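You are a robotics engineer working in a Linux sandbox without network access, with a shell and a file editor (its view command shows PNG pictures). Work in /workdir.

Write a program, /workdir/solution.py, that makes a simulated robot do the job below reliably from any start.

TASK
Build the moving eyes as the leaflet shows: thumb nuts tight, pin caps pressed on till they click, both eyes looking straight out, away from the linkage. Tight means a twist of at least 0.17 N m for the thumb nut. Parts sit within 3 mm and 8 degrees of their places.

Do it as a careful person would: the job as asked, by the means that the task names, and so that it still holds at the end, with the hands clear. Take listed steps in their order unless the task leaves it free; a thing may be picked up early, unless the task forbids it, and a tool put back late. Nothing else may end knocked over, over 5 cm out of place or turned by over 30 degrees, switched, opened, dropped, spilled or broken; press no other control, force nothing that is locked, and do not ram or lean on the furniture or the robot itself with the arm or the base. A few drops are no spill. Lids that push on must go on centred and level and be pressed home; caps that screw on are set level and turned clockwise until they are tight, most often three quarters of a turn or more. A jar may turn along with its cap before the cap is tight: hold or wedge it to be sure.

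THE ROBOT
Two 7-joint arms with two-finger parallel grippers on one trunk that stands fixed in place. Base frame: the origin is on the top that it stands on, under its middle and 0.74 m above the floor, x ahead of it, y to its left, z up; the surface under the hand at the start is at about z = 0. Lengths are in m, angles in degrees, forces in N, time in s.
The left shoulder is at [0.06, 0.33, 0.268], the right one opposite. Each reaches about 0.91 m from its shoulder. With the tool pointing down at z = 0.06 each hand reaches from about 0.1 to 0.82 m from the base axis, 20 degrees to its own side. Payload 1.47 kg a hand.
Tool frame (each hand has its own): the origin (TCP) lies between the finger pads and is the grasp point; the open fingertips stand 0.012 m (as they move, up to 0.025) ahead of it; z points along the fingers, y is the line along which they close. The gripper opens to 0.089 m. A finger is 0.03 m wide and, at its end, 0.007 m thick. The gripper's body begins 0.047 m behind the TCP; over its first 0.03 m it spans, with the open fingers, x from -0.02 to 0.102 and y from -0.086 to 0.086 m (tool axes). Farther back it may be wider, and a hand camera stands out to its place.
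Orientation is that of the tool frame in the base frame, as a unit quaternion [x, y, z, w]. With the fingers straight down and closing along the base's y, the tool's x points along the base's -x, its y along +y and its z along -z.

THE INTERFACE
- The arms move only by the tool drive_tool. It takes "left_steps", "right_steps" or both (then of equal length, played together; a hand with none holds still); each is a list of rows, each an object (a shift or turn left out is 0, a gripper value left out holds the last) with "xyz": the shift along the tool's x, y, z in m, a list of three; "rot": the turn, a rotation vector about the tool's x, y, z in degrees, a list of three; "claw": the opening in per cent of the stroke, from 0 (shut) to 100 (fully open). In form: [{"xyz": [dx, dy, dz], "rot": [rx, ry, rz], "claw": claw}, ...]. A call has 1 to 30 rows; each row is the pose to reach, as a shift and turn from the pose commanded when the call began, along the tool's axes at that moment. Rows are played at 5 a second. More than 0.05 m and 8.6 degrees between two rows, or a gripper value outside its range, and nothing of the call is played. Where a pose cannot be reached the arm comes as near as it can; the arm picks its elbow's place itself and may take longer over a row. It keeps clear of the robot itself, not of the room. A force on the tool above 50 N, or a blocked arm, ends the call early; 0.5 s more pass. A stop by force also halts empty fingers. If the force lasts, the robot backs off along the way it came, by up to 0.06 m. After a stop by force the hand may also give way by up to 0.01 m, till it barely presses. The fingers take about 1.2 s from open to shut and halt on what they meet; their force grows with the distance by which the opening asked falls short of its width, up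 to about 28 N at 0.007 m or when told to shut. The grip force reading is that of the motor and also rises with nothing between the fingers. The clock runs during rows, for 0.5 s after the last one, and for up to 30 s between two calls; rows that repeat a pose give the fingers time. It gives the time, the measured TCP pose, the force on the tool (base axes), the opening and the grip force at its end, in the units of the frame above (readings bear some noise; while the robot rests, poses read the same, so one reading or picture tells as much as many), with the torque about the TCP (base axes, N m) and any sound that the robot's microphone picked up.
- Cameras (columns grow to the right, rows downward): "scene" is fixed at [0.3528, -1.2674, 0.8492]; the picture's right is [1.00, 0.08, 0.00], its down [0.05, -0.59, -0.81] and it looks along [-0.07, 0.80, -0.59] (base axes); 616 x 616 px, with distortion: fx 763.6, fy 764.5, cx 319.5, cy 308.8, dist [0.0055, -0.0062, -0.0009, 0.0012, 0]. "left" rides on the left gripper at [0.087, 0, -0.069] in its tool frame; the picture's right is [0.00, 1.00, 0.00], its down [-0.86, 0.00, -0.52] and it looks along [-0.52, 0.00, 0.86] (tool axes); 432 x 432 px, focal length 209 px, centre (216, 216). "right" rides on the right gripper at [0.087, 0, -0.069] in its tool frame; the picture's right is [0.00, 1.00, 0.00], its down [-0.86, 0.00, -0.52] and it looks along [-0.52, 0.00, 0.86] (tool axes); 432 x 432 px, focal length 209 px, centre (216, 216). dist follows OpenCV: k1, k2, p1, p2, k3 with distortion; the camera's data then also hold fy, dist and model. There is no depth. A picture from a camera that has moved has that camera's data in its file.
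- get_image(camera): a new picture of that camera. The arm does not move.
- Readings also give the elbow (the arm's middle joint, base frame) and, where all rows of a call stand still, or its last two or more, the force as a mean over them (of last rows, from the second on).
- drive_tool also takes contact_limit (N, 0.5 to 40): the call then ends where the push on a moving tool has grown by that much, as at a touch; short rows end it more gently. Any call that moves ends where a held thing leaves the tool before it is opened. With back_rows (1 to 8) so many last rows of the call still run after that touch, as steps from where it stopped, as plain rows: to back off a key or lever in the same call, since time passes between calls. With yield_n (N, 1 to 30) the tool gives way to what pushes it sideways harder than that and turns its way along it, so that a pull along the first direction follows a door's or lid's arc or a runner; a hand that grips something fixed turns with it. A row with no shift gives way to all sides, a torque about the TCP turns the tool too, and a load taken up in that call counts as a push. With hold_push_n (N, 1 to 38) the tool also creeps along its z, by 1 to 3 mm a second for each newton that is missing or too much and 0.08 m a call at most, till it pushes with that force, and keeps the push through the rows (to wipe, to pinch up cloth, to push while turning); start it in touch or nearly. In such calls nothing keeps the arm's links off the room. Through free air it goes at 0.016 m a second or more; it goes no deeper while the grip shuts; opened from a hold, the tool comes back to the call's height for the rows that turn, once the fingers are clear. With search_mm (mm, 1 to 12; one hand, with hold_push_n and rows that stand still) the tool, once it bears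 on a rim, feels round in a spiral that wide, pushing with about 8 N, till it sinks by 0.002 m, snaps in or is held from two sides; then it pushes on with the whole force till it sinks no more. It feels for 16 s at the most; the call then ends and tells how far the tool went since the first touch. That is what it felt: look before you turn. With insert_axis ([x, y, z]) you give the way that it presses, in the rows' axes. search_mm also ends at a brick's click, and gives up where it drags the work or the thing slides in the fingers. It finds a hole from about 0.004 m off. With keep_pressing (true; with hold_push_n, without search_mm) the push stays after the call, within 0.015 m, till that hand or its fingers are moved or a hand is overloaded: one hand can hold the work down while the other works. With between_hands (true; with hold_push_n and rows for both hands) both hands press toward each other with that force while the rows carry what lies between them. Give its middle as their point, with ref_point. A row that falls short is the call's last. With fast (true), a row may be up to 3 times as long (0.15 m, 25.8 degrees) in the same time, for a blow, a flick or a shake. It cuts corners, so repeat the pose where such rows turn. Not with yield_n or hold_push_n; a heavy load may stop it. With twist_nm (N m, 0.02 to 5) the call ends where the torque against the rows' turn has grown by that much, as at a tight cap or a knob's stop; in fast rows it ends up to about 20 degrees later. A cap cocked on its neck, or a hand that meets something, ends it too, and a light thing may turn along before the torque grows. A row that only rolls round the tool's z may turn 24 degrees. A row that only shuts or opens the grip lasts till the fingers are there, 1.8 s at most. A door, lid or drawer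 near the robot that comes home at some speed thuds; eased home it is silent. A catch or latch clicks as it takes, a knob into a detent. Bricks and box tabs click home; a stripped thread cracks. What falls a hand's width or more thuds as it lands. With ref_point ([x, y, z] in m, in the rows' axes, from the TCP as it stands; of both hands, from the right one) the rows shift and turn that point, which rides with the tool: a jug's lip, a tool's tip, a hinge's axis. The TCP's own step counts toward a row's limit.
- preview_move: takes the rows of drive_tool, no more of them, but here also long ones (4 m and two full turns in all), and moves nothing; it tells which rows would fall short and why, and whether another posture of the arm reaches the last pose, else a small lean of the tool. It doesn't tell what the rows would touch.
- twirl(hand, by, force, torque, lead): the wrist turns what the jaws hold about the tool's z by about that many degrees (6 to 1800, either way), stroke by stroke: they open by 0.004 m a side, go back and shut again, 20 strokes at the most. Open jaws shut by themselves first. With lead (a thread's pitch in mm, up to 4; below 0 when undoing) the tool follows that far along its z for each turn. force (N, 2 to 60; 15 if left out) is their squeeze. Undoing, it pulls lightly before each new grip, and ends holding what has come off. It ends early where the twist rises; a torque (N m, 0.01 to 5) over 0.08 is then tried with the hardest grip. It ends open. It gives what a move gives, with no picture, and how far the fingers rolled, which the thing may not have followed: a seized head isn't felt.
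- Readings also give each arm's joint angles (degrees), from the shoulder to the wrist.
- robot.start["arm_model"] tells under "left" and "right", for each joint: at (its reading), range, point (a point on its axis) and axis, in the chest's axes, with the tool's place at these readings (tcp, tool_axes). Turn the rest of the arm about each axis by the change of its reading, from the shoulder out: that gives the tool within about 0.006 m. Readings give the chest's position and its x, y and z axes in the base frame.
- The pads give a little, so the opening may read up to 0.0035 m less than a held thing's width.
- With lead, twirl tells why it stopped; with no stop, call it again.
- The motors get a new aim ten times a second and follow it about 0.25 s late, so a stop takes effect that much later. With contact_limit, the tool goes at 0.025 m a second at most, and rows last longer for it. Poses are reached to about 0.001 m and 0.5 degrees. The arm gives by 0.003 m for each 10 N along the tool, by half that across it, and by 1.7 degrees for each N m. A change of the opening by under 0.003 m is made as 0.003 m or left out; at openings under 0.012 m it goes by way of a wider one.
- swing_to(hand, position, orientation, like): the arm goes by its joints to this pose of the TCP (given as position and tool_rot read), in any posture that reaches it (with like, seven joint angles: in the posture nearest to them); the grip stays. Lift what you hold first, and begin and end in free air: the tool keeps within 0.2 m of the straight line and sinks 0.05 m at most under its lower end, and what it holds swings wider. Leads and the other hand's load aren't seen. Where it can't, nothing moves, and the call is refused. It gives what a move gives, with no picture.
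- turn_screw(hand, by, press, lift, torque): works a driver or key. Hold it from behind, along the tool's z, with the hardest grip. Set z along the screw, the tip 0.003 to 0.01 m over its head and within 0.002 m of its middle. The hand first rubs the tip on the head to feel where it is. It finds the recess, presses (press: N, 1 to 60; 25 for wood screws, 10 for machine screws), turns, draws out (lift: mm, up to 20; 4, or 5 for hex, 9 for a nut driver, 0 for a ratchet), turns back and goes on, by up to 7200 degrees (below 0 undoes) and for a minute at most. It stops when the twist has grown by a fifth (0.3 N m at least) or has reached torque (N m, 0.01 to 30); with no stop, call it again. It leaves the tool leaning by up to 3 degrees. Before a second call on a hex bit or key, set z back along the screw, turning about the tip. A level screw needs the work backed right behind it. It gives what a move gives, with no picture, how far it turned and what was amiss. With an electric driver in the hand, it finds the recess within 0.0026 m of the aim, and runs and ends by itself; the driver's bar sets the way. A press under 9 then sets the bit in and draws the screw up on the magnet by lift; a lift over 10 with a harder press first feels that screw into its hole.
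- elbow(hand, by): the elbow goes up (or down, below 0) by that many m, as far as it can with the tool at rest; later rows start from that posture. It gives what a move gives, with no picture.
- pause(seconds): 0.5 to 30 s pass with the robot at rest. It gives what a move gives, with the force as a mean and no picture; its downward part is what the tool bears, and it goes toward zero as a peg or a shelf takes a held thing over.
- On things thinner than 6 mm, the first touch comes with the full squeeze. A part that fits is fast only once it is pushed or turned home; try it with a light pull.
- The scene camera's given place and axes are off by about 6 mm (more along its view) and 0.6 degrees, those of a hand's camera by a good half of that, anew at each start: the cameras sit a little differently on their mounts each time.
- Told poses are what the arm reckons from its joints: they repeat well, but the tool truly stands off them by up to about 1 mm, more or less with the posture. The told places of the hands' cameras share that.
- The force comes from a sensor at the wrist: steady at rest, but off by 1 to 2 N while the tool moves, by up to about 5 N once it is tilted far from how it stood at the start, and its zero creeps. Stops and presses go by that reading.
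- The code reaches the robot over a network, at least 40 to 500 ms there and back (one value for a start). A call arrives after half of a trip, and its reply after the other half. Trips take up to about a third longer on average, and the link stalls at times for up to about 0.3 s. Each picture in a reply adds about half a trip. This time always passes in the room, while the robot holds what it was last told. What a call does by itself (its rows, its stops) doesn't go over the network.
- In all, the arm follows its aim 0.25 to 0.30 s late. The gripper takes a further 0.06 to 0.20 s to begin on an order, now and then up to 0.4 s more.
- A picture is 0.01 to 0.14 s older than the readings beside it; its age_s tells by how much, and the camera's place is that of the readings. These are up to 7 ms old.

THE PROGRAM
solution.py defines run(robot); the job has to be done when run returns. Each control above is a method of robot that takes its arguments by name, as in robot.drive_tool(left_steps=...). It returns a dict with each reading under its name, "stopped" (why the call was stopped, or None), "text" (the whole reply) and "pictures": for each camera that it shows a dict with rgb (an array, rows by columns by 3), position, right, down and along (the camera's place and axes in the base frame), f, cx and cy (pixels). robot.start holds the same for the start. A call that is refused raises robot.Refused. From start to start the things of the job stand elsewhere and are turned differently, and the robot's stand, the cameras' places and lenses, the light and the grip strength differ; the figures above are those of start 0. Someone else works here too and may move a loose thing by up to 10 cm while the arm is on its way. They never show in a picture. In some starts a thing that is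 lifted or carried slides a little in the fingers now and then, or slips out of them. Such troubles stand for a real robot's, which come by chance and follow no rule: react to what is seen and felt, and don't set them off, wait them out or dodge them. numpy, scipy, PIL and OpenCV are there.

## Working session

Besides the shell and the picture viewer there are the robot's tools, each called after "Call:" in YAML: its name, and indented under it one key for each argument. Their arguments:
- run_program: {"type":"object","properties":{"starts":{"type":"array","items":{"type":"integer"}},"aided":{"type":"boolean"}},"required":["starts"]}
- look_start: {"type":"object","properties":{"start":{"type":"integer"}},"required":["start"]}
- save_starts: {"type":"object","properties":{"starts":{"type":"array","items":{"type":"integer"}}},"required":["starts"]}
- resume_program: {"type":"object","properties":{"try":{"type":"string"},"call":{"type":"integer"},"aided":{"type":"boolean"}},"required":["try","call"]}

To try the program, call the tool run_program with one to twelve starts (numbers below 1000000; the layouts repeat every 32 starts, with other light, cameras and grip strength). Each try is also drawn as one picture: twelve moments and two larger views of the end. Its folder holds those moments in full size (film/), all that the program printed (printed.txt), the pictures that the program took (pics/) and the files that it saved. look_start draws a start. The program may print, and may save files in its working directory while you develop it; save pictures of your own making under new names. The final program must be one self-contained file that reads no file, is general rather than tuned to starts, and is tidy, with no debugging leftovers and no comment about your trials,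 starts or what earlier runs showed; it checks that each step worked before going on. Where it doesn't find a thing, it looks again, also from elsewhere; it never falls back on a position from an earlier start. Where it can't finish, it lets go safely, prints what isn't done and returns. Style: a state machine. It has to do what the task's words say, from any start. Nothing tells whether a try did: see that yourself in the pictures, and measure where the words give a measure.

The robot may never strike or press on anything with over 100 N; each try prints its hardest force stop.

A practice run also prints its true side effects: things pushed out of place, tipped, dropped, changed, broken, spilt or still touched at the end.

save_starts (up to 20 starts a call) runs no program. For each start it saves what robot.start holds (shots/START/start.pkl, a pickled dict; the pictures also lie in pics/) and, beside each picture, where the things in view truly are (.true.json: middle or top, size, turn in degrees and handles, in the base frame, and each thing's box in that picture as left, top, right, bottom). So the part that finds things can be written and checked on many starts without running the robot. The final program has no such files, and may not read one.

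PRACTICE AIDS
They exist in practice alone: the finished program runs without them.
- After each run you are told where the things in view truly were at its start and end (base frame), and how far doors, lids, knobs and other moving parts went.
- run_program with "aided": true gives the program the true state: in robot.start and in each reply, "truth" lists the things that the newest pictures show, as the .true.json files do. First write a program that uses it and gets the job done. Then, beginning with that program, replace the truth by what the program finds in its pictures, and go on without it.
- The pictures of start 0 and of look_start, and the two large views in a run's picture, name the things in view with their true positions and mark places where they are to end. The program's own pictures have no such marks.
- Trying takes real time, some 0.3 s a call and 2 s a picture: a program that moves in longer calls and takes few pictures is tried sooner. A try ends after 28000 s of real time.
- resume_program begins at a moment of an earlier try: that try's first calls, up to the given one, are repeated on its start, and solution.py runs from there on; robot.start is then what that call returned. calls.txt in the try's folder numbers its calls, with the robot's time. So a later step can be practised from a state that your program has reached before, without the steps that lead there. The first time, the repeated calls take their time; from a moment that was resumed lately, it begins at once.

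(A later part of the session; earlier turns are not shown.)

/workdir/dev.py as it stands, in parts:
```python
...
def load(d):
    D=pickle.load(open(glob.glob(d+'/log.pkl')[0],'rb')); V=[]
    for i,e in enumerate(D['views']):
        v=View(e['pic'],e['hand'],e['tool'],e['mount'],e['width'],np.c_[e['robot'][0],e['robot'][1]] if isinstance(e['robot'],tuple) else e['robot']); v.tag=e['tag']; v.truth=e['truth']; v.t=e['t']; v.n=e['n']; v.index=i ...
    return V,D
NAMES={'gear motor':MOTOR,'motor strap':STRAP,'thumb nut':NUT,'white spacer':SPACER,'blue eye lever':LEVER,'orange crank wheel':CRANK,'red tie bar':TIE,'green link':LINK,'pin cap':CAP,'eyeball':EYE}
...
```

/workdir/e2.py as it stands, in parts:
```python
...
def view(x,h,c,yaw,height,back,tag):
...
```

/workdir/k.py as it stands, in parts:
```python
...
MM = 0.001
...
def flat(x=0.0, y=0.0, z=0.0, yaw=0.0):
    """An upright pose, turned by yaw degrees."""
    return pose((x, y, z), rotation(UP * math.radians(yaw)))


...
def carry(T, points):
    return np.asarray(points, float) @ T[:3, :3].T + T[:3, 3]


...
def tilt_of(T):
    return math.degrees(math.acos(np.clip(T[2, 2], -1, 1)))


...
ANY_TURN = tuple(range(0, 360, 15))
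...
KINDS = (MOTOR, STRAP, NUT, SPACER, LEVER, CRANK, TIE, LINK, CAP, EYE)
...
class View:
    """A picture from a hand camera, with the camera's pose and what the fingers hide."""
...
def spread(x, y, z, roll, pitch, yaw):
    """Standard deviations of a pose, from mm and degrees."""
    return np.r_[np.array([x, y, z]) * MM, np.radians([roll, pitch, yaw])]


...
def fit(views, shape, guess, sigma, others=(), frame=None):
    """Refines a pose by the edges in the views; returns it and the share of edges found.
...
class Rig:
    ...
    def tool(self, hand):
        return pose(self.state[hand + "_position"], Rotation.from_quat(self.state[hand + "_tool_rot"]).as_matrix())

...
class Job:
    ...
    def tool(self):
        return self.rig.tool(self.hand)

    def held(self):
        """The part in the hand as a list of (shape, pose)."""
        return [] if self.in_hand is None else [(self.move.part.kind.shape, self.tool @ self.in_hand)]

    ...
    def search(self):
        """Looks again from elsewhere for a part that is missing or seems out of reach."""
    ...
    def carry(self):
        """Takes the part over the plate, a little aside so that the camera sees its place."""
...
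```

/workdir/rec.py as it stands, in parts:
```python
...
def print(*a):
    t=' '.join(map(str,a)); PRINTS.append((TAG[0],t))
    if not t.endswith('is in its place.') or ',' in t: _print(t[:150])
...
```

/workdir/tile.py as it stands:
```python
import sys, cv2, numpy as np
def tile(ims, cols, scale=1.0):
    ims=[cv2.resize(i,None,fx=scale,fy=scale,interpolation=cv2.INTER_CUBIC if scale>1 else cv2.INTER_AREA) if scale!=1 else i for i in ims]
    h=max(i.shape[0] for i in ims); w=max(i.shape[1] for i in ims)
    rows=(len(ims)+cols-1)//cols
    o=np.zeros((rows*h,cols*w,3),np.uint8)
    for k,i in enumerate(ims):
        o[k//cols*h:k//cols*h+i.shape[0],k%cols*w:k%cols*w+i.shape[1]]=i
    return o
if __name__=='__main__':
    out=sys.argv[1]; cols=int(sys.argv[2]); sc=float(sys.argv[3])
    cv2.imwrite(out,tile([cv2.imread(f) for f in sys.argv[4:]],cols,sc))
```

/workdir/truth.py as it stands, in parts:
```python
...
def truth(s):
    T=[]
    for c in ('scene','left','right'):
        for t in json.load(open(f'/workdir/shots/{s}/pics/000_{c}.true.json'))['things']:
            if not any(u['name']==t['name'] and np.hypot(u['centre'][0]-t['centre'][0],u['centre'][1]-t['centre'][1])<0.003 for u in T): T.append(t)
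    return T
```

View /workdir/tmp/a.png

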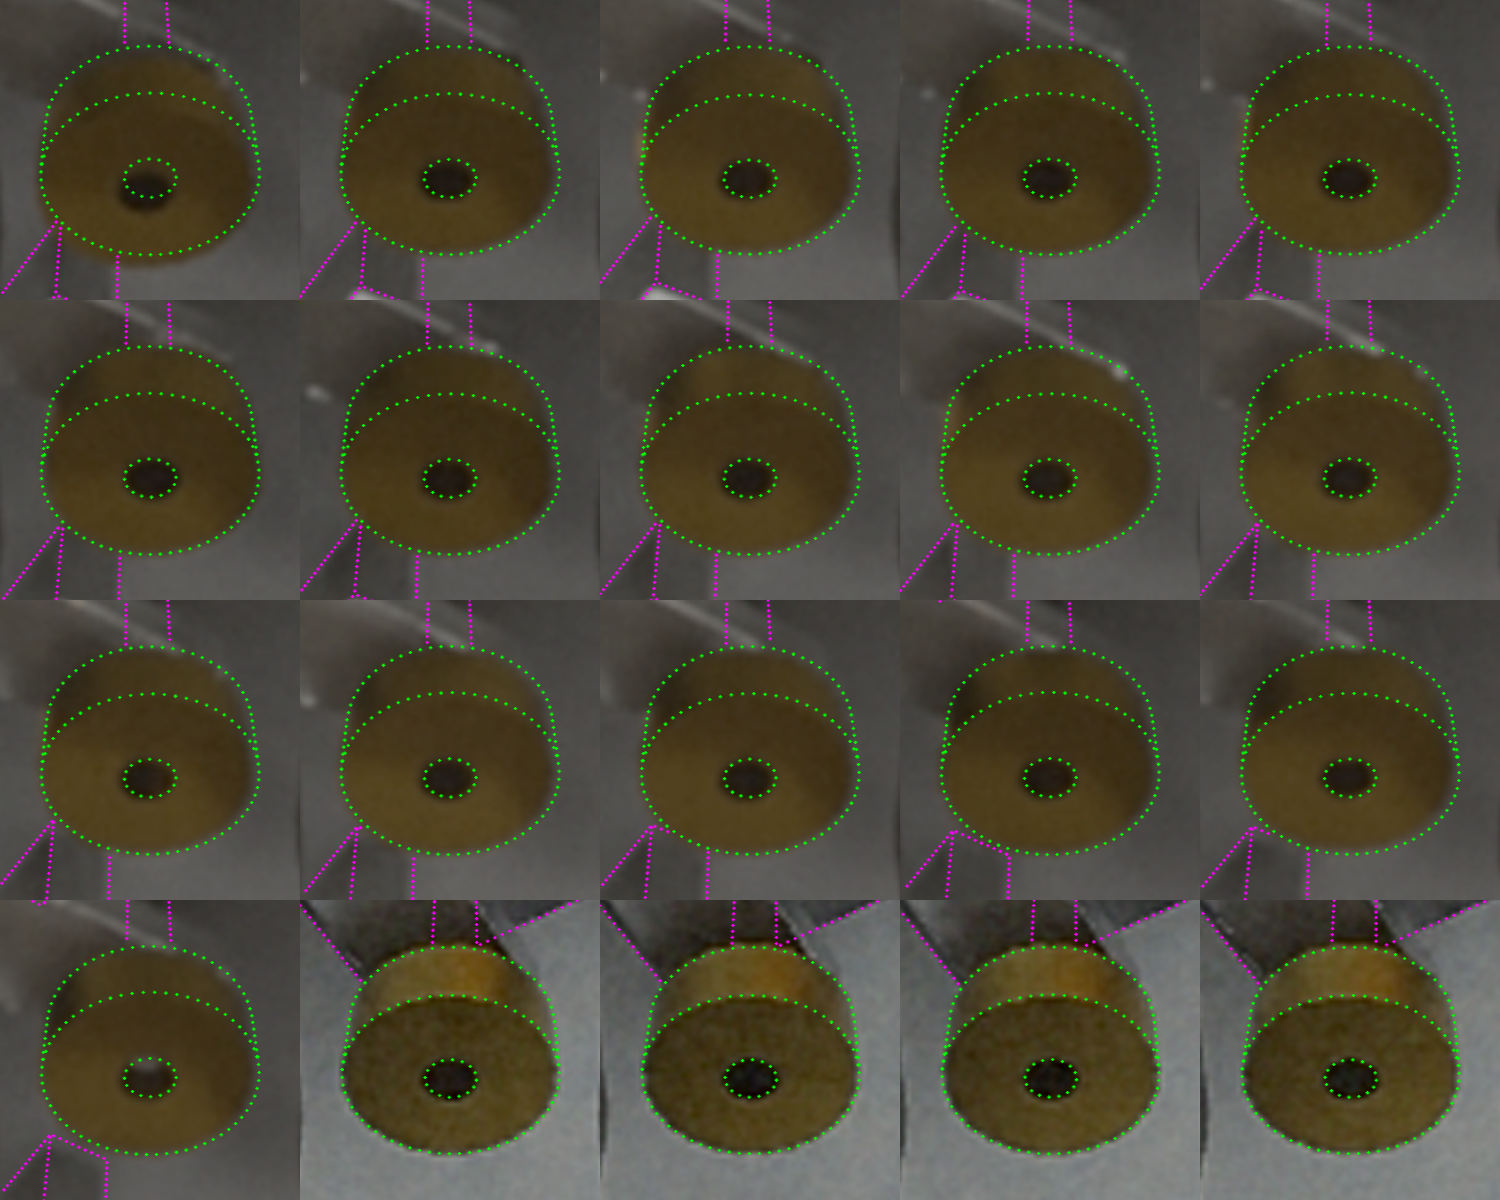

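```bash
cd /workdir && cat > d54.py <<'EOF'
import sys,re
from dev import *
from err_lib import *
np.set_printoptions(precision=1,suppress=True)
cases=[]
for d in sorted(glob.glob('runs/021*')+glob.glob('runs/024*')+glob.glob('runs/028*')):
    try: V,D=load(d)
    except Exception as e: continue
    first=None
    for v in V:
        if not re.search('carry|aim',v.tag): first=None; continue
        s=D['views'][v.index].get('before')
        if not s or s['in_hand'] is None: continue
        k=KN[s['move']['kind']]; T=v.tool@s['in_hand']; t=nearest_t(v,k,T)
        if t is None: continue
        a=next(e['snap'] for e in D['events'] if e['views']>v.index)
        if a['in_hand'] is None: continue
        c=lambda T:carry(T,(k.shape.corners.min(0)+k.shape.corners.max(0))/2)
        R=v.tool[:3,:3]
        e0=(np.array(t['centre'])-c(T))@R*1000; e1=(np.array(t['centre'])-c(v.tool@a['in_hand']))@R*1000
        ext=(t['foot_top_z'][1]-t['foot_top_z'][0]-k.height)*1000
        cases.append((d,v.index,k.name,e0,e1,ext))
        if np.linalg.norm(e0)>2.6 or np.linalg.norm(e1)>2.4: print(d[5:],v.index,v.tag,k.name,'before',e0,'after',e1,'extra height %.1f'%ext,'tilt est %.1f'%tilt_of(v.tool@a['in_hand']))
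print(len(cases))
EOF
cat > err_lib.py <<'EOF'
from dev import *
KN={k.name:k for k in KINDS}
def nearest_t(v,kind,T):
    c=[t for t in v.truth or [] if NAMES.get(t['name']) is kind]
    t=min(c,key=lambda t:np.linalg.norm(np.array(t['centre'][:2])-T[:2,3]),default=None)
    return t if t and np.linalg.norm(np.array(t['centre'][:2])-T[:2,3])<0.03 else None
EOF
python3 d54.py | cut -c1-200; python3 - <<'EOF'
from dev import *
V,D=load('runs/028_start29'); print(V[39].truth[0])
EOF
```

```text
021_start10 32 1:aim motor strap before [-0.1  0.6  2.4] after [-0.8 -0.7  2.3] extra height 1.0 tilt est 0.4
021_start10 45 2:carry thumb nut before [-0.2 -0.7  2. ] after [-0.9 -1.5  1.9] extra height -0.2 tilt est 0.1
021_start10 46 2:aim thumb nut before [-0.7 -0.6  2.1] after [-1.2 -1.1  2. ] extra height -0.2 tilt est 0.1
021_start11 130 10:carry link before [-3.8 -0.2  0.4] after [-3.7 -0.1  0.4] extra height 1.0 tilt est 0.4
021_start11 131 10:aim link before [-4.8  0.1 -0.2] after [-5.1 -0.  -0.3] extra height -0.0 tilt est 0.3
021_start11 132 10:carry link before [-4.8  0.1 -0.1] after [-4.6  0.3 -0.1] extra height 0.0 tilt est 0.2
021_start11 133 10:aim link before [-4.5  0.4  0.3] after [-4.8  0.2  0.2] extra height -0.0 tilt est 0.2
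021_start11 134 10:carry link before [-4.4 -0.7 -0.1] after [-4.1 -0.6 -0.1] extra height 0.0 tilt est 0.3
021_start11 135 10:aim link before [-4.7  0.4 -0.7] after [-4.9  0.3 -0.7] extra height 1.0 tilt est 0.2
021_start12 33 1:carry motor strap before [-2.1 -0.6 -0.5] after [-3.6 -0.7 -0.7] extra height 1.0 tilt est 0.3
021_start12 34 1:aim motor strap before [-3.  -0.9 -0.2] after [-2.9 -1.1 -0.2] extra height 0.0 tilt est 0.4
021_start12 35 1:carry motor strap before [-2.6 -0.8 -0.8] after [-2.4 -0.7 -0.9] extra height -0.0 tilt est 0.1
021_start12 36 1:aim motor strap before [-2.7 -0.6 -0.3] after [-3.3 -0.6 -0.4] extra height 0.0 tilt est 0.1
021_start12 37 1:carry motor strap before [-3.9 -0.2 -0.6] after [-3.1 -0.2 -0.6] extra height -0.0 tilt est 0.2
021_start12 38 1:aim motor strap before [-2.6 -0.3 -0.6] after [-2.4 -0.4 -0.7] extra height 1.0 tilt est 0.3
021_start2 32 0:aim gear motor before [ 0.7  2.1 -0.9] after [ 0.7  2.6 -0.9] extra height 1.5 tilt est 0.1
021_start2 41 0:aim gear motor before [ 1.3  2.2 -0.9] after [ 1.2  2.4 -0.8] extra height 1.5 tilt est 0.3
021_start2 50 0:aim gear motor before [ 1.1  2.3 -1.4] after [ 1.1  2.5 -1.4] extra height 0.5 tilt est 0.4
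021_start2 59 0:aim gear motor before [ 0.7  2.5 -0.3] after [ 0.7  2.6 -0.3] extra height 0.5 tilt est 0.2
021_start2 94 1:carry motor strap before [-0.5  1.8 -1.8] after [-1.3  1.6 -1.9] extra height 8.0 tilt est 0.2
021_start2 95 1:aim motor strap before [-1.2  1.4 -1.6] after [-1.3  1.5 -1.5] extra height 9.0 tilt est 0.2
021_start4 122 13:carry pin cap before [-11.6  11.1  32.2] after [-10.9  10.9  32.3] extra height -0.0 tilt est 0.1
021_start7 149 16:carry eyeball before [ 1.5 -0.4 -0.2] after [ 2.  -1.3 -0. ] extra height -0.2 tilt est 0.2
021_start8 122 10:carry link before [-4.5 -0.1  1.1] after [-4.4 -0.   0.9] extra height 0.0 tilt est 0.3
021_start8 123 10:aim link before [-4.5 -0.4  1.2] after [-4.5 -0.4  1.1] extra height 1.0 tilt est 0.3
021_start8 124 10:carry link before [-4.3 -0.4  0.5] after [-4.1 -0.5  0.5] extra height 2.0 tilt est 0.1
021_start8 125 10:aim link before [-3.5 -0.6  0.3] after [-3.6 -0.7  0.4] extra height 1.0 tilt est 0.1
021_start8 126 10:carry link before [-4.  -0.7  0.8] after [-4.  -0.6  0.8] extra height 0.0 tilt est 0.1
021_start8 127 10:aim link before [-4.1 -0.   1.3] after [-4.1 -0.   1.3] extra height 1.0 tilt est 0.4
024_start13 122 8:carry crank wheel before [ 1.9 -0.7 -1.2] after [ 2.  -0.7 -1.2] extra height 8.7 tilt est 0.1
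024_start14 143 13:carry pin cap before [-21.3   8.   31.5] after [-21.6   8.1  31.4] extra height -0.0 tilt est 0.1
024_start14 158 16:carry eyeball before [ 2.5 -0.4  0.2] after [ 2.4 -0.3  0.5] extra height -0.2 tilt est 0.1
024_start14 159 16:aim eyeball before [ 2.8 -0.8 -0. ] after [ 2.6 -0.7  0.2] extra height -0.2 tilt est 0.4
024_start16 65 3:carry thumb nut before [-2.6 -0.   0.1] after [-1.4 -0.5 -2.1] extra height 0.8 tilt est 3.1
024_start16 66 3:aim thumb nut before [-1.3  0.  -2.6] after [-1.4 -0.1 -2.7] extra height 1.8 tilt est 0.2
024_start24 128 9:carry tie bar before [-0.   0.3  3.3] after [-0.9  0.5  3.1] extra height 0.7 tilt est 0.3
024_start24 129 9:aim tie bar before [-0.7  0.4  2.5] after [-0.7  0.3  2.4] extra height 1.7 tilt est 0.3
024_start25 124 13:carry pin cap before [-25.9   2.3  30.7] after [-25.8   2.4  30.7] extra height -0.0 tilt est 0.1
024_start25 129 14:carry pin cap before [16.2 17.  36.4] after [15.9 17.  36.3] extra height -0.0 tilt est 0.2
028_start22 39 2:carry thumb nut before [ 0.5 -0.2  2.4] after [-1.  -0.1  2.2] extra height -0.2 tilt est 0.5
028_start29 39 0:carry gear motor before [-0.3  0.1  3.8] after [-1.8 -0.4  3.5] extra height 1.5 tilt est 0.3
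028_start29 40 0:aim gear motor before [-1.9 -0.5  3.6] after [-2.  -0.5  3.6] extra height 1.5 tilt est 0.3
028_start29 41 0:carry gear motor before [-1.7 -0.3  3.5] after [-1.6 -0.4  3.4] extra height 1.5 tilt est 0.2
028_start29 42 0:aim gear motor before [-1.6 -0.3  3.5] after [-1.6 -0.2  3.6] extra height 2.5 tilt est 0.3
028_start29 43 0:carry gear motor before [-2.5 -1.   3.5] after [-2.5 -1.1  3.4] extra height 2.5 tilt est 0.2
028_start29 44 0:aim gear motor before [-1.5 -0.9  3.7] after [-1.5 -0.8  3.8] extra height 2.5 tilt est 0.3
028_start29 48 0:carry gear motor before [0.2 0.4 4.4] after [-0.8  0.6  4.4] extra height 2.5 tilt est 0.2
028_start29 49 0:aim gear motor before [-1.6 -0.   4.6] after [-1.7  0.2  4.7] extra height 1.5 tilt est 0.1
028_start29 50 0:carry gear motor before [-1.6  0.8  3.9] after [-1.4  0.8  3.9] extra height 7.5 tilt est 0.3
028_start29 51 0:aim gear motor before [-2.3  0.2  3.8] after [-1.6  0.2  3.6] extra height 0.5 tilt est 0.4
028_start29 52 0:carry gear motor before [-1.5  0.3  4.5] after [-0.8  0.3  4.5] extra height 0.5 tilt est 0.2
028_start29 53 0:aim gear motor before [-1.1  0.3  4.3] after [-1.5  0.3  4.4] extra height 1.5 tilt est 0.4
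028_start5 126 14:carry pin cap before [17.5 18.3 36.5] after [17.4 18.3 36.4] extra height -0.0 tilt est 0.1
969
{'name': 'eye drive plate', 'centre': [0.277, 0.099, 0.024], 'size': [0.225, 0.173, 0.047], 'yaw': -179.0, 'tilt': 0, 'foot_top_z': [0.0, 0.047]}
```

```bash
cd /workdir && cat > d55.py <<'EOF'
import sys,re
from dev import *
from err_lib import *
import os
if not os.path.exists('tmp/held.pkl'):
    cases=[]
    for d in sorted(glob.glob('runs/024*')+glob.glob('runs/028*')):
        V,D=load(d)
        for v in V:
            if not re.search('carry',v.tag): continue
            s=D['views'][v.index].get('before')
            if not s or s['in_hand'] is None: continue
            k=KN[s['move']['kind']]; T=v.tool@s['in_hand']; t=nearest_t(v,k,T)
            if t is None or abs(t['centre'][2]-T[2,3])>0.03: continue
            e=D['views'][v.index]
            cases.append((d[5:],v.index,k.name,s['in_hand'],np.array(t['centre']),dict(pic=e['pic'],hand=e['hand'],tool=e['tool'],mount=e['mount'],width=e['width'],robot=e['robot'])))
    pickle.dump(cases,open('tmp/held.pkl','wb'))
cases=pickle.load(open('tmp/held.pkl','rb'))
def old(view,kind,in_hand):
    tool=view.tool
    guess, spin = tool @ in_hand, 0.01 if kind.like is ANY_TURN else 2 if kind.round else 0.6
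    T, support = fit([view], kind.shape, guess, spread(1.2, 0.6, 0.5, 0.3, 0.3, spin), frame=tool)
    slid = fit([view], kind.shape, guess, spread(2.5, 0.6, 2.5, 0.3, 4, spin), frame=tool)
    if slid[1] > 1.2 * support: T, support = slid
    return (T if support>0.3 else guess),support
def new(view,kind,in_hand,gain=1.15,sl=((0,0),(-4,0),(4,0),(0,4),(-3,4),(3,4),(-2,7)),sig=(2,0.6,2,0.3,3)):
    tool=view.tool
    guess, spin = tool @ in_hand, 0.01 if kind.like is ANY_TURN else 2 if kind.round else 0.6
    T, support = fit([view], kind.shape, guess, spread(1.2, 0.6, 0.5, 0.3, 0.3, spin), frame=tool)
    slid=max((fit([view], kind.shape, tool@flat(x*MM,0,z*MM)@in_hand, spread(*sig, spin), frame=tool) for x,z in sl),key=lambda r:r[1])
    if slid[1] > gain * support: T, support = slid
    return (T if support>0.3 else guess),support
if __name__=='__main__':
    rng=np.random.default_rng(0); res=collections.defaultdict(list); t0=time.time()
    for d,i,kn,in_hand,c,e in cases[::int(sys.argv[1])]:
        v=View(e['pic'],e['hand'],e['tool'],e['mount'],e['width'],e['robot']); k=KN[kn]
        mid=(k.shape.corners.min(0)+k.shape.corners.max(0))/2
        a=rng.uniform(-0.6,np.pi+0.6); r=rng.uniform(3,6)*MM
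        for name,ih in (('plain',in_hand),('slid',flat(-r*np.cos(a),0,-r*np.sin(a))@in_hand)):
            for f in (old,new):
                T,s=f(v,k,ih); err=(c-carry(T,mid))@v.tool[:3,:3]*1000
                res[kn,name,f.__name__].append(np.abs(err[[0,2]]).max())
    for kn in KN:
        print(f'{kn:12s}',' | '.join(f"{n} {f}: n{len(x)} med {np.median(x):.1f} >2:{(np.array(x)>2).sum()}" for n in('plain','slid') for f in('old','new') for x in [res[kn,n,f]]))
    print(time.time()-t0)
EOF
python3 d55.py 1
```

```text
gear motor   plain old: n29 med 0.6 >2:6 | plain new: n29 med 0.5 >2:0 | slid old: n29 med 4.2 >2:25 | slid new: n29 med 1.0 >2:3
motor strap  plain old: n21 med 0.7 >2:0 | plain new: n21 med 0.7 >2:0 | slid old: n21 med 3.7 >2:17 | slid new: n21 med 1.7 >2:6
thumb nut    plain old: n40 med 0.5 >2:2 | plain new: n40 med 0.5 >2:3 | slid old: n40 med 4.3 >2:35 | slid new: n40 med 1.1 >2:5
spacer       plain old: n35 med 0.6 >2:0 | plain new: n35 med 0.6 >2:1 | slid old: n35 med 4.1 >2:33 | slid new: n35 med 1.1 >2:7
eye lever    plain old: n35 med 0.5 >2:0 | plain new: n35 med 0.5 >2:1 | slid old: n35 med 4.4 >2:32 | slid new: n35 med 0.8 >2:8
crank wheel  plain old: n23 med 1.0 >2:1 | plain new: n23 med 1.0 >2:3 | slid old: n23 med 3.1 >2:18 | slid new: n23 med 1.2 >2:6
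tie bar      plain old: n15 med 0.6 >2:1 | plain new: n15 med 0.5 >2:0 | slid old: n15 med 3.6 >2:15 | slid new: n15 med 0.8 >2:3
link         plain old: n13 med 0.3 >2:0 | plain new: n13 med 0.3 >2:0 | slid old: n13 med 3.8 >2:11 | slid new: n13 med 1.0 >2:2
pin cap      plain old: n28 med 0.5 >2:3 | plain new: n28 med 0.5 >2:4 | slid old: n28 med 4.6 >2:27 | slid new: n28 med 1.8 >2:12
eyeball      plain old: n21 med 0.8 >2:1 | plain new: n21 med 0.8 >2:1 | slid old: n21 med 4.2 >2:19 | slid new: n21 med 1.2 >2:3
27.293412446975708
```

```bash
cd /workdir && cat > d56.py <<'EOF'
from d55 import *
S1=((0,0),(-4,0),(4,0),(0,4),(-3,4),(3,4),(-2,7))
S2=((0,0),(-3,0),(3,0),(-6,0),(6,0),(0,3),(-3,3),(3,3),(0,6),(-3,6),(3,6),(0,-3))
import functools
P=functools.partial
opts={'g1.15':P(new),'g1.25':P(new,gain=1.25),'g1.35':P(new,gain=1.35),'S2 1.15':P(new,sl=S2),'S2 1.25':P(new,sl=S2,gain=1.25),'S2 1.2 tight':P(new,sl=S2,gain=1.2,sig=(1.5,0.6,1.5,0.3,1)),'S2 1.2 loose':P(new,sl=S2,gain=1.2,sig=(3,0.6,3,0.3,2)),'S2 1.1 tight':P(new,sl=S2,gain=1.1,sig=(1.5,0.6,1.5,0.3,1))}
rng=np.random.default_rng(0); res=collections.defaultdict(list)
for d,i,kn,in_hand,c,e in cases:
    v=View(e['pic'],e['hand'],e['tool'],e['mount'],e['width'],e['robot']); k=KN[kn]
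    mid=(k.shape.corners.min(0)+k.shape.corners.max(0))/2
    a=rng.uniform(-0.6,np.pi+0.6); r=rng.uniform(3,6)*MM
    for name,ih in (('plain',in_hand),('slid',flat(-r*np.cos(a),0,-r*np.sin(a))@in_hand)):
        for n,f in opts.items():
            T,s=f(v,k,ih); err=(c-carry(T,mid))@v.tool[:3,:3]*1000
            res[n,name].append(np.abs(err[[0,2]]).max())
            if n=='S2 1.2 tight' and name=='plain' and res[n,name][-1]>2 and res[n,name][-1]<10: print(d,i,kn,err,s)
for n in opts:
    print(f'{n:14s}',' | '.join(f"{m}: med {np.median(x):.2f} >2:{(np.array(x)>2).sum()} >3:{(np.array(x)>3).sum()}" for m in('plain','slid') for x in [res[n,m]]))
EOF
python3 d56.py
```

```text
024_start13 120 crank wheel [ 4.407 -0.801  0.132] 0.4885158081225964
024_start13 122 crank wheel [ 5.617 -0.97  -0.334] 0.5196695993480219
024_start14 158 eyeball [ 2.435 -0.307  0.465] 0.7718023875083843
024_start16 65 thumb nut [ 1.845 -0.1   -5.389] 0.8185963241219523
024_start22 42 thumb nut [ 3.2    0.554 -3.536] 0.7473813192650618
028_start22 39 thumb nut [ 2.34  -0.022 -1.9  ] 0.8359131278251003
028_start22 57 thumb nut [ 3.6    0.527 -2.713] 0.7250617403204608
028_start22 188 pin cap [ 4.139  0.112 -4.644] 0.6101350987817789
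028_start29 41 gear motor [-1.677 -0.434  3.379] 0.6566211494213806
028_start29 43 gear motor [-2.469 -1.094  3.401] 0.6649453189241314
028_start29 50 gear motor [-1.361  0.814  3.853] 0.5785576713409248
g1.15          plain: med 0.60 >2:13 >3:11 | slid: med 1.16 >2:55 >3:26
g1.25          plain: med 0.60 >2:14 >3:13 | slid: med 1.23 >2:72 >3:35
g1.35          plain: med 0.60 >2:11 >3:9 | slid: med 1.43 >2:95 >3:55
S2 1.15        plain: med 0.60 >2:11 >3:10 | slid: med 0.97 >2:40 >3:13
S2 1.25        plain: med 0.61 >2:14 >3:12 | slid: med 1.05 >2:57 >3:24
S2 1.2 tight   plain: med 0.60 >2:14 >3:12 | slid: med 1.08 >2:48 >3:20
S2 1.2 loose   plain: med 0.60 >2:12 >3:10 | slid: med 0.99 >2:43 >3:17
S2 1.1 tight   plain: med 0.61 >2:19 >3:14 | slid: med 1.01 >2:36 >3:12
```

```bash
cd /workdir && cat > d56.py <<'EOF'
from d55 import *
S2=[(x,z) for x in (0,-3,3) for z in (0,3,6)]+[(-6,0),(6,0)]
def new(view,kind,in_hand,gain=1.15,sl=S2,sig=(2,0.6,2,0.3,3),up=1.5):
    tool=view.tool
    guess, spin = tool @ in_hand, 0.01 if kind.like is ANY_TURN else 2 if kind.round else 0.6
    best = fit([view], kind.shape, guess, spread(1.2, 0.6, 0.5, 0.3, 0.3, spin), frame=tool)
    slid=[fit([view], kind.shape, tool@flat(x*MM,0,z*MM)@in_hand, spread(*sig, spin), frame=tool) for x,z in sl]
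    T,support=max([best]+[(T,s/gain) for T,s in slid if T[2,3]<guess[2,3]+up*MM],key=lambda r:r[1])
    return (T if support>0.3 else guess),support
import functools
P=functools.partial
opts={'1.15':P(new),'1.1':P(new,gain=1.1),'1.15 up1':P(new,up=1),'1.2 up1':P(new,up=1,gain=1.2),'1.15 up1 pitch1':P(new,up=1,sig=(2,0.6,2,0.3,1.5))}
rng=np.random.default_rng(0); res=collections.defaultdict(list)
for d,i,kn,in_hand,c,e in cases:
    v=View(e['pic'],e['hand'],e['tool'],e['mount'],e['width'],e['robot']); k=KN[kn]
    mid=(k.shape.corners.min(0)+k.shape.corners.max(0))/2
    a=rng.uniform(-0.1,np.pi+0.1); r=rng.uniform(3,6)*MM
    for name,ih in (('plain',in_hand),('slid',flat(-r*np.cos(a),0,-r*np.sin(a))@in_hand)):
        for n,f in opts.items():
            T,s=f(v,k,ih); err=(c-carry(T,mid))@v.tool[:3,:3]*1000
            res[n,name].append(np.abs(err[[0,2]]).max())
            if n=='1.15 up1' and name=='plain' and res[n,name][-1]>2 and res[n,name][-1]<10: print(d,i,kn,err,s)
for n in opts:
    print(f'{n:14s}',' | '.join(f"{m}: med {np.median(x):.2f} >2:{(np.array(x)>2).sum()} >3:{(np.array(x)>3).sum()}" for m in('plain','slid') for x in [res[n,m]]))
EOF
python3 d56.py; python3 ev.py 028_start0 '^14:' full | cut -c1-200 | head -70
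```

```text
024_start13 120 crank wheel [ 8.66  -0.783 -1.962] 0.42148889671467515
024_start13 122 crank wheel [ 2.114 -0.728 -4.314] 0.44358800032433227
024_start14 158 eyeball [ 2.435 -0.307  0.465] 0.7718023875083843
024_start16 65 thumb nut [ 1.628 -0.099 -5.171] 0.7183002433916749
024_start22 42 thumb nut [ 3.082  0.574 -3.438] 0.6522921283878684
028_start0 87 spacer [ 4.105 -0.489 -6.293] 0.5466361435962525
028_start22 57 thumb nut [ 3.497  0.526 -2.62 ] 0.6343013095326292
028_start22 188 pin cap [ 4.301  0.144 -4.791] 0.5430617211315745
1.15           plain: med 0.60 >2:11 >3:10 | slid: med 0.96 >2:33 >3:16
1.1            plain: med 0.61 >2:16 >3:12 | slid: med 0.92 >2:30 >3:15
1.15 up1       plain: med 0.60 >2:11 >3:10 | slid: med 0.98 >2:35 >3:18
1.2 up1        plain: med 0.60 >2:13 >3:12 | slid: med 1.02 >2:39 >3:21
1.15 up1 pitch1 plain: med 0.60 >2:12 >3:9 | slid: med 0.95 >2:39 >3:16
14:choose n650-650 v133-133 real2 cpu2 dt0 r turn75 lean-22 hold0 st195 sc0.44 [0.077 0.058]  
14:approach n650-656 v133-134 real6 cpu0 dt8 
    651 swing r {'position': [0.2761033433396558, 0.006760913419041392, 0.11850294708861797], 'like': [54.92089988563799, 3.4758176083330117, 0.75, 130.54735813048075, 3.9633293391099578, 56.546645112
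    652 swing r {'position': [0.08993673022396431, 0.08361665177430025, 0.10215196559813478], 'like': [82.141799771276, 15.251635216666024, 0.0, 117.99471626096147, 7.726658678219915, 67.7932902246647
    654 drive r {'right_steps': 3} [0.0902 0.0833 0.1024] F [-0.6, -0.4, -0.4] w 0.0  
    655 drive r {'right_steps': 1} [0.0903 0.0836 0.1023] F [-0.7, -0.4, -0.3] w 0.0258  
14:grasp n656-661 v134-135 real5 cpu0 dt7 
    657 drive r {'right_steps': 4} [0.0814 0.0671 0.057 ] F [-0.8, -0.1, -0.4] w 0.0258  
    658 drive r {'right_steps': 10, 'contact_limit': 6} [0.0783 0.0581 0.0329] F [-0.7, -0.3, -0.2] w 0.0258  
    660 drive r {'right_steps': 1} [0.0783 0.0582 0.033 ] F [-0.7, -0.2, -0.2] w 0.0136  
    661 drive r {'right_steps': 3} [0.0907 0.0831 0.1025] F [-0.9, -0.1, -0.9] w 0.0136  
14:carry n661-666 v135-136 real6 cpu0 dt5 
    662 swing r {'position': [0.2884021086545607, -0.015789403409272262, 0.11481654096705463], 'like': [46.23590644182414, -4.312462299872877, 1.95, 142.50032717828267, 19.611355164002084, 44.35586048
    663 swing r {'position': [0.38767155151396543, -0.23841478457638557, 0.11500076311718821], 'like': [14.071812883648278, -23.924924599745754, 0.0, 167.00065435656535, 32.62271032800417, 20.91172097
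    665 drive r {'right_steps': 3} [ 0.3879 -0.2386  0.1151] F [0.0, 0.3, -0.1] w 0.0136  
14:aim n666-669 v136-137 real3 cpu0 dt3 
    667 drive r {'right_steps': 5} [ 0.3694 -0.2203  0.0979] F [-0.1, 0.4, -0.6] w 0.0136  
    669 drive r {'right_steps': 3} [ 0.3697 -0.2204  0.0956] F [-0.4, 0.3, -0.6] w 0.0136  
14:insert n669-670 v137-137 real9 cpu0 dt2 
    670 drive r {'right_steps': 9, 'contact_limit': 5} [ 0.3702 -0.2202  0.0877] F [-0.7, 0.1, 0.8] w 0.0136 stopped in row 9 (right hand): the force on the tool changed by as much as was asked; the c
14:release n670-672 v137-137 real4 cpu0 dt2 
    671 drive r {'right_steps': 1} [ 0.3701 -0.2202  0.0876] F [-0.2, 0.3, -0.4] w 0.0221  
    672 drive r {'right_steps': 3} [ 0.3704 -0.2201  0.1037] F [-0.5, 0.3, -0.4] w 0.0221  
14:press n672-689 v137-137 real64 cpu0 dt16 Trouble('the cap did not click')
    673 drive r {'right_steps': 3} [ 0.3702 -0.2192  0.1021] F [-0.1, 0.2, -0.4] w 0.0221  
    674 drive r {'right_steps': 1} [ 0.3702 -0.2192  0.1021] F [-0.3, 0.1, -0.3] w 0.0  
    675 drive r {'right_steps': 6, 'contact_limit': 4} [ 0.3714 -0.219   0.0959] F [-0.5, 0.3, 0.6] w 0.0 stopped in row 4 (right hand): the force on the tool changed by as much as was asked; the comm
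    676 drive r {'right_steps': 1} [ 0.3715 -0.219   0.0957] F [-0.9, 0.6, 2.3] w 0.0  
    677 drive r {'right_steps': 1} [ 0.3717 -0.2188  0.0954] F [-2.5, 0.0, 7.3] w 0.0  
    678 drive r {'right_steps': 1} [ 0.3718 -0.2187  0.0949] F [-3.0, 0.1, 9.8] w 0.0  
    679 drive r {'right_steps': 1} [ 0.372  -0.219   0.0948] F [-4.3, -0.4, 15.0] w 0.0  
    680 drive r {'right_steps': 1} [ 0.3723 -0.2189  0.0946] F [-5.5, -0.1, 17.2] w 0.0  
    681 drive r {'right_steps': 1} [ 0.3711 -0.2193  0.0937] F [-4.8, -0.2, 17.9] w 0.0  
    682 drive r {'right_steps': 1} [ 0.3716 -0.2195  0.0934] F [-6.4, -0.7, 20.8] w 0.0  
    683 drive r {'right_steps': 1} [ 0.3721 -0.2189  0.0932] F [-8.1, -0.9, 26.7] w 0.0  
    684 drive r {'right_steps': 1} [ 0.3723 -0.2191  0.0931] F [-8.4, -0.2, 29.3] w 0.0  
    685 drive r {'right_steps': 1} [ 0.3723 -0.2188  0.0931] F [-10.4, -1.6, 36.5] w 0.0  
    686 drive r {'right_steps': 1} [ 0.3723 -0.2191  0.093 ] F [-9.6, -0.4, 37.7] w 0.0  
    687 drive r {'right_steps': 1} [ 0.3723 -0.2189  0.0929] F [-11.3, 1.2, 43.5] w 0.0  
    688 drive r {'right_steps': 3} [ 0.371  -0.2199  0.0951] F [-0.2, 0.1, -0.4] w 0.0  
    689 drive r {'right_steps': 3} [ 0.3714 -0.2192  0.1355] F [-0.3, 0.3, -0.3] w 0.0  
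14:recover n689-690 v137-138 real1 cpu0 dt0 
14:choose n690-690 v138-138 real0 cpu0 dt0 r turn75 lean-22 hold0 st195 sc0.44 [0.077 0.057]  
14:hunt n690-703 v138-141 real16 cpu6 dt19 
    691 swing r {'position': [0.404832091342751, -0.2002033558801969, 0.11999854962951745], 'like': [20.6263193564816, -9.58338405703353, 0.0, 146.78054626102738, 0.001357882582340153, 42.798928844528
    693 drive r {'right_steps': 3} [ 0.4045 -0.2006  0.1201] F [-0.7, 0.1, -0.5] w 0.0  
    694 drive r {'right_steps': 1} [ 0.4043 -0.1999  0.1198] F [-0.3, 0.1, -0.2] w 0.0887  
    696 swing r {'position': [0.33512696863397895, -0.20040338005827296, 0.12007333451904081], 'like': [25.233049870538633, -23.04527341060173, 0.0, 158.76057316512654, 0.000838938651968324, 44.278082
    698 drive r {'right_steps': 3} [ 0.3361 -0.2003  0.12  ] F [-0.5, -0.1, -0.3] w 0.0887  
    700 swing r {'position': [0.36994198099584663, -0.2602579642497189, 0.12003972111234595], 'like': [12.685516164724227, -19.98732674712459, 0.0, 156.31962814504158, 0.0009144721952958346, 43.661728
    702 drive r {'right_steps': 3} [ 0.3698 -0.2595  0.12  ] F [-0.8, 0.3, -0.5] w 0.0887  
14:choose n703-703 v141-141 real0 cpu0 dt0 r turn75 lean-22 hold0 st195 sc0.44 [0.077 0.057]  
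14:hunt n703-714 v141-144 real14 cpu6 dt16 
    705 drive r {'right_steps': 6} [ 0.3995 -0.1704  0.12  ] F [-0.7, 0.1, 0.0] w 0.0887  
    707 swing r {'position': [0.45857040103916014, -0.13566912084833416, 0.12001563463262754], 'like': [25.993325652750425, 3.8462969045558797, 0.0, 131.61797927340027, 0.0022884382775236745, 44.53000
    709 drive r {'right_steps': 3} [ 0.4582 -0.1357  0.1199] F [-0.7, 0.1, -0.3] w 0.0887  
    711 swing r {'position': [0.3984853144522762, -0.10109247742387817, 0.12006727490035832], 'like': [34.07674319225987, -2.2067893602450805, 0.0, 138.82977268636554, 0.0018646421178099004, 43.370298
    713 drive r {'right_steps': 3} [ 0.3991 -0.1009  0.1197] F [-0.4, 0.2, -0.4] w 0.0887  
14:choose n714-714 v144-144 real0 cpu0 dt0 r turn75 lean-22 hold0 st195 sc0.44 [0.077 0.057]  
14:hunt n714-729 v144-147 real15 cpu3 dt22 
    715 swing r {'position': [0.25777135171474075, -0.02743180559588536, 0.12313315866567395], 'like': [49.17270694839944, -11.318250371222078, 8.3, 147.72561779397824, 0.5004454193112535, 43.68957855
    716 swing r {'position': [0.10894599017210882, -0.019020283736330912, 0.12004596061318229], 'like': [81.04541389679888, -20.636500742444156, 0.0, 156.8512355879565, 0.0008908386225071618, 43.77915
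    718 drive r {'right_steps': 3} [ 0.1098 -0.0188  0.1198] F [-0.3, 0.2, -0.5] w 0.0887  
    720 swing r {'position': [0.09935532072753239, 0.08809708231372161, 0.10000780609401036], 'like': [84.61640780097184, 2.2183827297085585, 0.0, 137.6114067523769, 0.0018201559305199844, 40.16301883
    721 swing r {'position': [0.06899311328918512, 0.051275067106750505, 0.1699983549358152], 'like': [88.64074919617606, -12.62962665200046, 0.0, 140.3733692453849, 0.001985840357985977, 52.252378455
    723 drive r {'right_steps': 3} [0.0687 0.0513 0.1701] F [-0.3, 0.1, -0.4] w 0.0887  
    725 swing r {'position': [0.070815238753204, -0.07694002816384943, 0.24421190197546472], 'like': [96.8857590975221, -21.32294953904001, -22.50654559551951, 134.79277739682053, 11.037432302665115, 
    726 swing r {'position': [-0.006008281679918848, -0.1486213354861653, 0.19998087637125067], 'like': [109.99195731268432, -62.00035367891993, 0.0, 165.54959486208168, 0.0019209515825604484, 76.4460
    728 drive r {'right_steps': 3} [-0.0063 -0.1494  0.2   ] F [-0.4, 0.2, -0.6] w 0.0887  
14:choose n729-729 v147-147 real0 cpu0 dt0 r turn75 lean-22 hold0 st195 sc0.44 [0.077 0.057]  Traceback (most recent call last):
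  File "/workdir/ev.py", line 9, in <module>
    print(f"{e['tag']} n{e['n0']}-{e['n']} v{v0}-{e['views']} real{e['real']:.0f} cpu{e['cpu']:.0f} dt{e['t']-t:.0f}{x}",e['out'] if not e['out'].startswith('State') else '')
    ~~~~~^^^^^^^^^^^^^^^^^^^^^^^^^^^^^^^^^^^^^^^^^^^^^^^^^^^^^^^^^^^^^^^^^^^^^^^^^^^^^^^^^^^^^^^^^^^^^^^^^^^^^^^^^^^^^^^^^^^^^^^^^^^^^^^^^^^^^^^^^^^^^^^^^^^^^^^^^^^^^^^^^^^^^
BrokenPipeError: [Errno 32] Broken pipe
```

```bash
cd /workdir && cat > d57.py <<'EOF'
import pickle,glob,numpy as np
for d in sorted(glob.glob('runs/021*')+glob.glob('runs/024*')+glob.glob('runs/028*')):
    D=pickle.load(open(d+'/log.pkl','rb')); out=[]
    for e in D['events']:
        if 'press' in e['tag']:
            m=e['snap']['move']; h=m['hand']; C=[c for c in D['calls'] if e['n0']<c[0]<=e['n']]
            F=[c[3][h+'_ft_force'][2] for c in C if h+'_ft_force' in c[3]]
            heard=[str(c[3].get('heard'))[:12] for c in C if c[3].get('heard')]
            out.append(f"{e['tag'][:2]} l{m['lean']} F{max(F):.0f}{'' if heard else ' SILENT'}")
    if out: print(d[5:],' | '.join(out))
EOF
python3 d57.py; python3 ev.py 028_start0 '^14:(hunt|rescue|recover|choose)' | cut -c1-150 | tail -22;  python3 - <<'EOF'
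from dev import *
V,D=load('runs/028_start0')
for e in D['events']:
    if e['tag'].startswith('14:hunt'):
        m=e['snap']['missing']; 
        if m and m[3]: print(m[3][0][:3,3],tilt_of(m[3][0]),m[3][1])
print([t for t in V[139].truth if t['name'] in('pin cap','orange crank wheel','green link')])
EOF
```

```text
021_start11 11 l0 F15 | 12 l0 F12 | 13 l0 F14 | 14 l0 F13
021_start12 11 l0 F17 | 12 l0 F18 | 13 l0 F16 | 14 l-12 F31 SILENT
021_start21 11 l0 F12 | 12 l0 F41 SILENT | 13 l0 F20 | 14 l-12 F31 SILENT
021_start3 11 l0 F13 | 12 l0 F29 | 13 l0 F11 | 14 l0 F22
021_start4 11 l0 F42 SILENT | 12 l0 F12 | 13 l0 F18 | 14 l0 F21
021_start6 11 l0 F26 | 12 l0 F13 | 13 l0 F19 | 14 l0 F11
021_start7 11 l0 F24 | 12 l0 F12 | 13 l0 F11 | 14 l0 F23
021_start8 11 l0 F13 | 12 l0 F15 | 13 l0 F12 | 14 l-12 F33 SILENT
021_start9 11 l0 F15 | 12 l0 F15 | 13 l0 F19 | 14 l0 F17
024_start1 11 l0 F16 | 12 l0 F16 | 13 l0 F17 | 14 l-22 F23
024_start13 11 l0 F24 | 12 l0 F15 | 13 l0 F25 | 14 l0 F24
024_start14 11 l0 F40 SILENT | 12 l0 F12 | 13 l0 F12 | 14 l-12 F39 SILENT
024_start19 11 l0 F17 | 12 l0 F41 SILENT | 13 l0 F20 | 14 l-22 F20
024_start23 11 l0 F25 | 12 l0 F23 | 13 l0 F28 | 14 l0 F16
024_start24 11 l0 F19 | 12 l0 F14 | 13 l0 F18 | 14 l-12 F41 SILENT
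024_start25 11 l0 F15 | 12 l0 F26 | 13 l0 F17 | 14 l0 F20
028_start0 11 l0 F24 | 12 l0 F26 | 13 l0 F14 | 14 l-22 F44 SILENT
028_start20 11 l0 F18 | 12 l0 F20 | 13 l0 F23 | 14 l0 F16
028_start22 11 l0 F12 | 12 l0 F18 | 13 l0 F23 | 14 l0 F14
028_start28 11 l0 F22
028_start31 11 l0 F19 | 12 l0 F20 | 13 l0 F18 | 14 l0 F25
028_start5 11 l0 F23 | 12 l0 F20 | 13 l0 F22 | 14 l0 F20
14:choose n1726-1726 v370-370 real0 cpu0 dt0 
14:hunt n1726-1745 v370-373 real15 cpu3 dt24 
14:choose n1745-1745 v373-373 real0 cpu0 dt0 
14:hunt n1745-1758 v373-376 real11 cpu4 dt15 
14:choose n1758-1758 v376-376 real0 cpu0 dt0 
14:hunt n1758-1773 v376-379 real12 cpu2 dt19 
14:choose n1773-1773 v379-379 real0 cpu0 dt0 
14:hunt n1773-1788 v379-382 real14 cpu4 dt21 
14:choose n1788-1788 v382-382 real0 cpu0 dt0 
14:hunt n1788-1805 v382-385 real14 cpu2 dt24 
14:choose n1805-1805 v385-385 real0 cpu0 dt0 
14:hunt n1805-1822 v385-388 real13 cpu3 dt20 
14:choose n1822-1822 v388-388 real0 cpu0 dt0 
14:hunt n1822-1842 v388-391 real18 cpu2 dt26 
14:choose n1842-1842 v391-391 real0 cpu0 dt0 
14:choose n1852-1852 v392-392 real0 cpu0 dt0 
14:choose n1857-1857 v393-393 real0 cpu0 dt0 
14:choose n1861-1861 v394-394 real0 cpu0 dt0 
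14:choose n1870-1870 v395-395 real0 cpu0 dt0 
14:choose n1874-1874 v396-396 real0 cpu0 dt0 
14:choose n1878-1878 v397-397 real0 cpu0 dt0 
14:choose n1881-1881 v398-398 real0 cpu0 dt0 
[ 0.314 -0.236  0.02 ] 132.06946852899028 0.34136584162984446
[ 0.4   -0.107  0.015] 73.24121529174664 0.3445465678689033
[{'name': 'orange crank wheel', 'centre': [0.381, -0.229, 0.047], 'size': [0.038, 0.038, 0.028], 'yaw': -138.0, 'tilt': 0, 'foot_top_z': [0.033, 0.061]}, {'name': 'green link', 'centre': [0.383, -0.181, 0.049], 'size': [0.093, 0.014, 0.008], 'yaw': -107.0, 'tilt': 0, 'foot_top_z': [0.045, 0.053]}, {'name': 'pin cap', 'centre': [0.373, -0.219, 0.061], 'size': [0.014, 0.014, 0.013], 'yaw': 179.0, 'tilt': 0, 'foot_top_z': [0.055, 0.068]}, {'name': 'pin cap', 'centre': [0.366, -0.172, 0.052], 'size': [0.014, 0.014, 0.013], 'yaw': 9.0, 'tilt': 0, 'foot_top_z': [0.046, 0.059]}]
```

```bash
cd /workdir && cat > d57.py <<'EOF'
import pickle,glob,numpy as np,sys
for d in sorted(sum((glob.glob('runs/'+p+'*') for p in sys.argv[1:]),[])):
    D=pickle.load(open(d+'/log.pkl','rb'))
    for e in D['events']:
        if 'press' in e['tag']:
            m=e['snap']['move']; h=m['hand']; C=[c for c in D['calls'] if e['n0']<c[0]<=e['n']]
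            if any(c[3].get('heard') for c in C): continue
            k=e['tag'].split(':')[0]
            heard=[(c[0],c[4],c[3]['heard']) for c in D['calls'] if c[4].startswith(k+':') and c[3].get('heard')]
            T=D['views'][e['views']]['truth'] or []
            tool=e['snap']['tools'][h]
            caps=[t for t in T if t['name']=='pin cap']
            t=min(caps,key=lambda t:np.linalg.norm(np.array(t['centre'][:2])-tool[:2,3]),default=None)
            print(d[5:],e['tag'],'lean',m['lean'],heard,t and (t['foot_top_z'],t['tilt']))
            print('    ',[(round(c[3][h+'_position'][2]*1000,1),c[3][h+'_ft_force'][2]) for c in C if h+'_ft_force' in c[3]][2:-2])
EOF
python3 d57.py 021 024 028
```

```text
021_start12 14:press lean -12 [] ([0.054, 0.067], 0)
     [(94.0, 1.0), (93.8, 3.2), (93.6, 4.7), (93.6, 6.0), (93.4, 8.4), (93.0, 10.0), (92.8, 11.2), (92.3, 12.2), (92.0, 14.3), (91.9, 17.0), (91.8, 18.2), (91.8, 20.6), (91.8, 22.0), (91.8, 22.7), (91.6, 24.7), (91.5, 26.3), (91.6, 27.0), (91.5, 29.2), (91.5, 30.6)]
021_start21 12:press lean 0 [(521, '12:insert', 'snap')] ([0.046, 0.059], 0)
     [(83.1, 1.2), (83.1, 2.8), (82.9, 7.1), (82.8, 9.0), (82.6, 14.3), (82.6, 16.0), (82.3, 18.3), (82.3, 22.0), (82.2, 24.7), (82.1, 28.1), (82.1, 30.7), (82.0, 34.9), (82.0, 36.8), (81.9, 41.1)]
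021_start21 14:press lean -12 [] ([0.046, 0.059], 0)
     [(93.1, 0.5), (92.9, 2.6), (92.7, 4.4), (92.5, 5.9), (92.2, 7.2), (91.9, 8.2), (91.6, 9.9), (91.4, 12.5), (91.2, 14.1), (91.0, 15.7), (90.9, 16.9), (91.0, 17.6), (90.9, 20.7), (90.9, 21.8), (90.7, 24.2), (90.7, 25.5), (90.6, 27.9), (90.6, 29.6), (90.6, 30.7)]
021_start4 11:press lean 0 [(477, '11:insert', 'snap')] ([0.046, 0.059], 0)
     [(82.5, 0.5), (82.4, 2.1), (82.3, 6.2), (82.2, 8.5), (82.0, 13.2), (82.0, 14.8), (81.9, 19.5), (81.8, 21.0), (81.8, 22.8), (81.7, 26.8), (81.7, 29.1), (81.6, 33.3), (81.5, 36.0), (81.5, 37.6), (81.4, 42.5)]
021_start8 14:press lean -12 [] ([0.053, 0.066], 0)
     [(93.9, 1.0), (93.8, 2.5), (93.7, 5.2), (93.5, 6.6), (93.4, 9.0), (93.4, 10.5), (93.2, 12.4), (93.0, 13.5), (92.6, 14.9), (92.3, 16.3), (92.1, 17.6), (91.7, 20.4), (91.6, 21.2), (91.6, 21.3), (91.6, 25.0), (91.5, 26.2), (91.5, 29.3), (91.5, 30.0), (91.4, 32.8)]
024_start14 11:press lean 0 [(575, '11:insert', 'snap')] ([0.046, 0.059], 0)
     [(82.5, 0.4), (82.4, 2.3), (82.3, 6.8), (82.2, 8.5), (82.1, 12.8), (82.0, 15.4), (82.0, 17.6), (81.9, 21.3), (81.9, 23.6), (81.8, 28.1), (81.8, 29.6), (81.7, 33.9), (81.7, 35.4), (81.6, 39.6)]
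024_start14 14:press lean -12 [] ([0.055, 0.068], 0)
     [(93.0, 0.9), (92.8, 3.2), (92.6, 4.9), (92.5, 6.0), (92.4, 8.0), (92.2, 10.7), (92.0, 11.8), (91.7, 13.1), (91.4, 16.0), (91.4, 18.1), (91.3, 19.6), (91.2, 22.6), (90.9, 24.5), (90.9, 26.3), (90.8, 29.0), (90.8, 30.9), (90.8, 34.5), (90.7, 35.8), (90.7, 39.4)]
024_start19 12:press lean 0 [] ([0.046, 0.059], 0)
     [(79.6, 0.1), (78.6, 0.3), (77.6, 0.3), (77.1, 4.9), (77.0, 7.1), (76.9, 9.9), (76.9, 14.3), (76.9, 15.9), (76.8, 20.3), (76.8, 23.2), (76.8, 27.9), (76.8, 29.4), (76.7, 33.2), (76.7, 36.1), (76.7, 41.1)]
024_start24 14:press lean -12 [] ([0.053, 0.066], 0)
     [(93.6, 1.3), (93.5, 2.7), (92.8, 7.3), (92.5, 9.2), (92.2, 11.9), (92.0, 14.1), (91.9, 16.5), (91.5, 21.0), (91.1, 22.5), (91.0, 25.6), (90.9, 28.8), (90.9, 32.3), (90.7, 33.4), (90.8, 38.2), (90.7, 40.6)]
028_start0 14:press lean -22 [] ([0.055, 0.068], 0)
     [(95.9, 0.6), (95.7, 2.3), (95.4, 7.3), (94.9, 9.8), (94.8, 15.0), (94.6, 17.2), (93.7, 17.9), (93.4, 20.8), (93.2, 26.7), (93.1, 29.3), (93.1, 36.5), (93.0, 37.7), (92.9, 43.5)]
```

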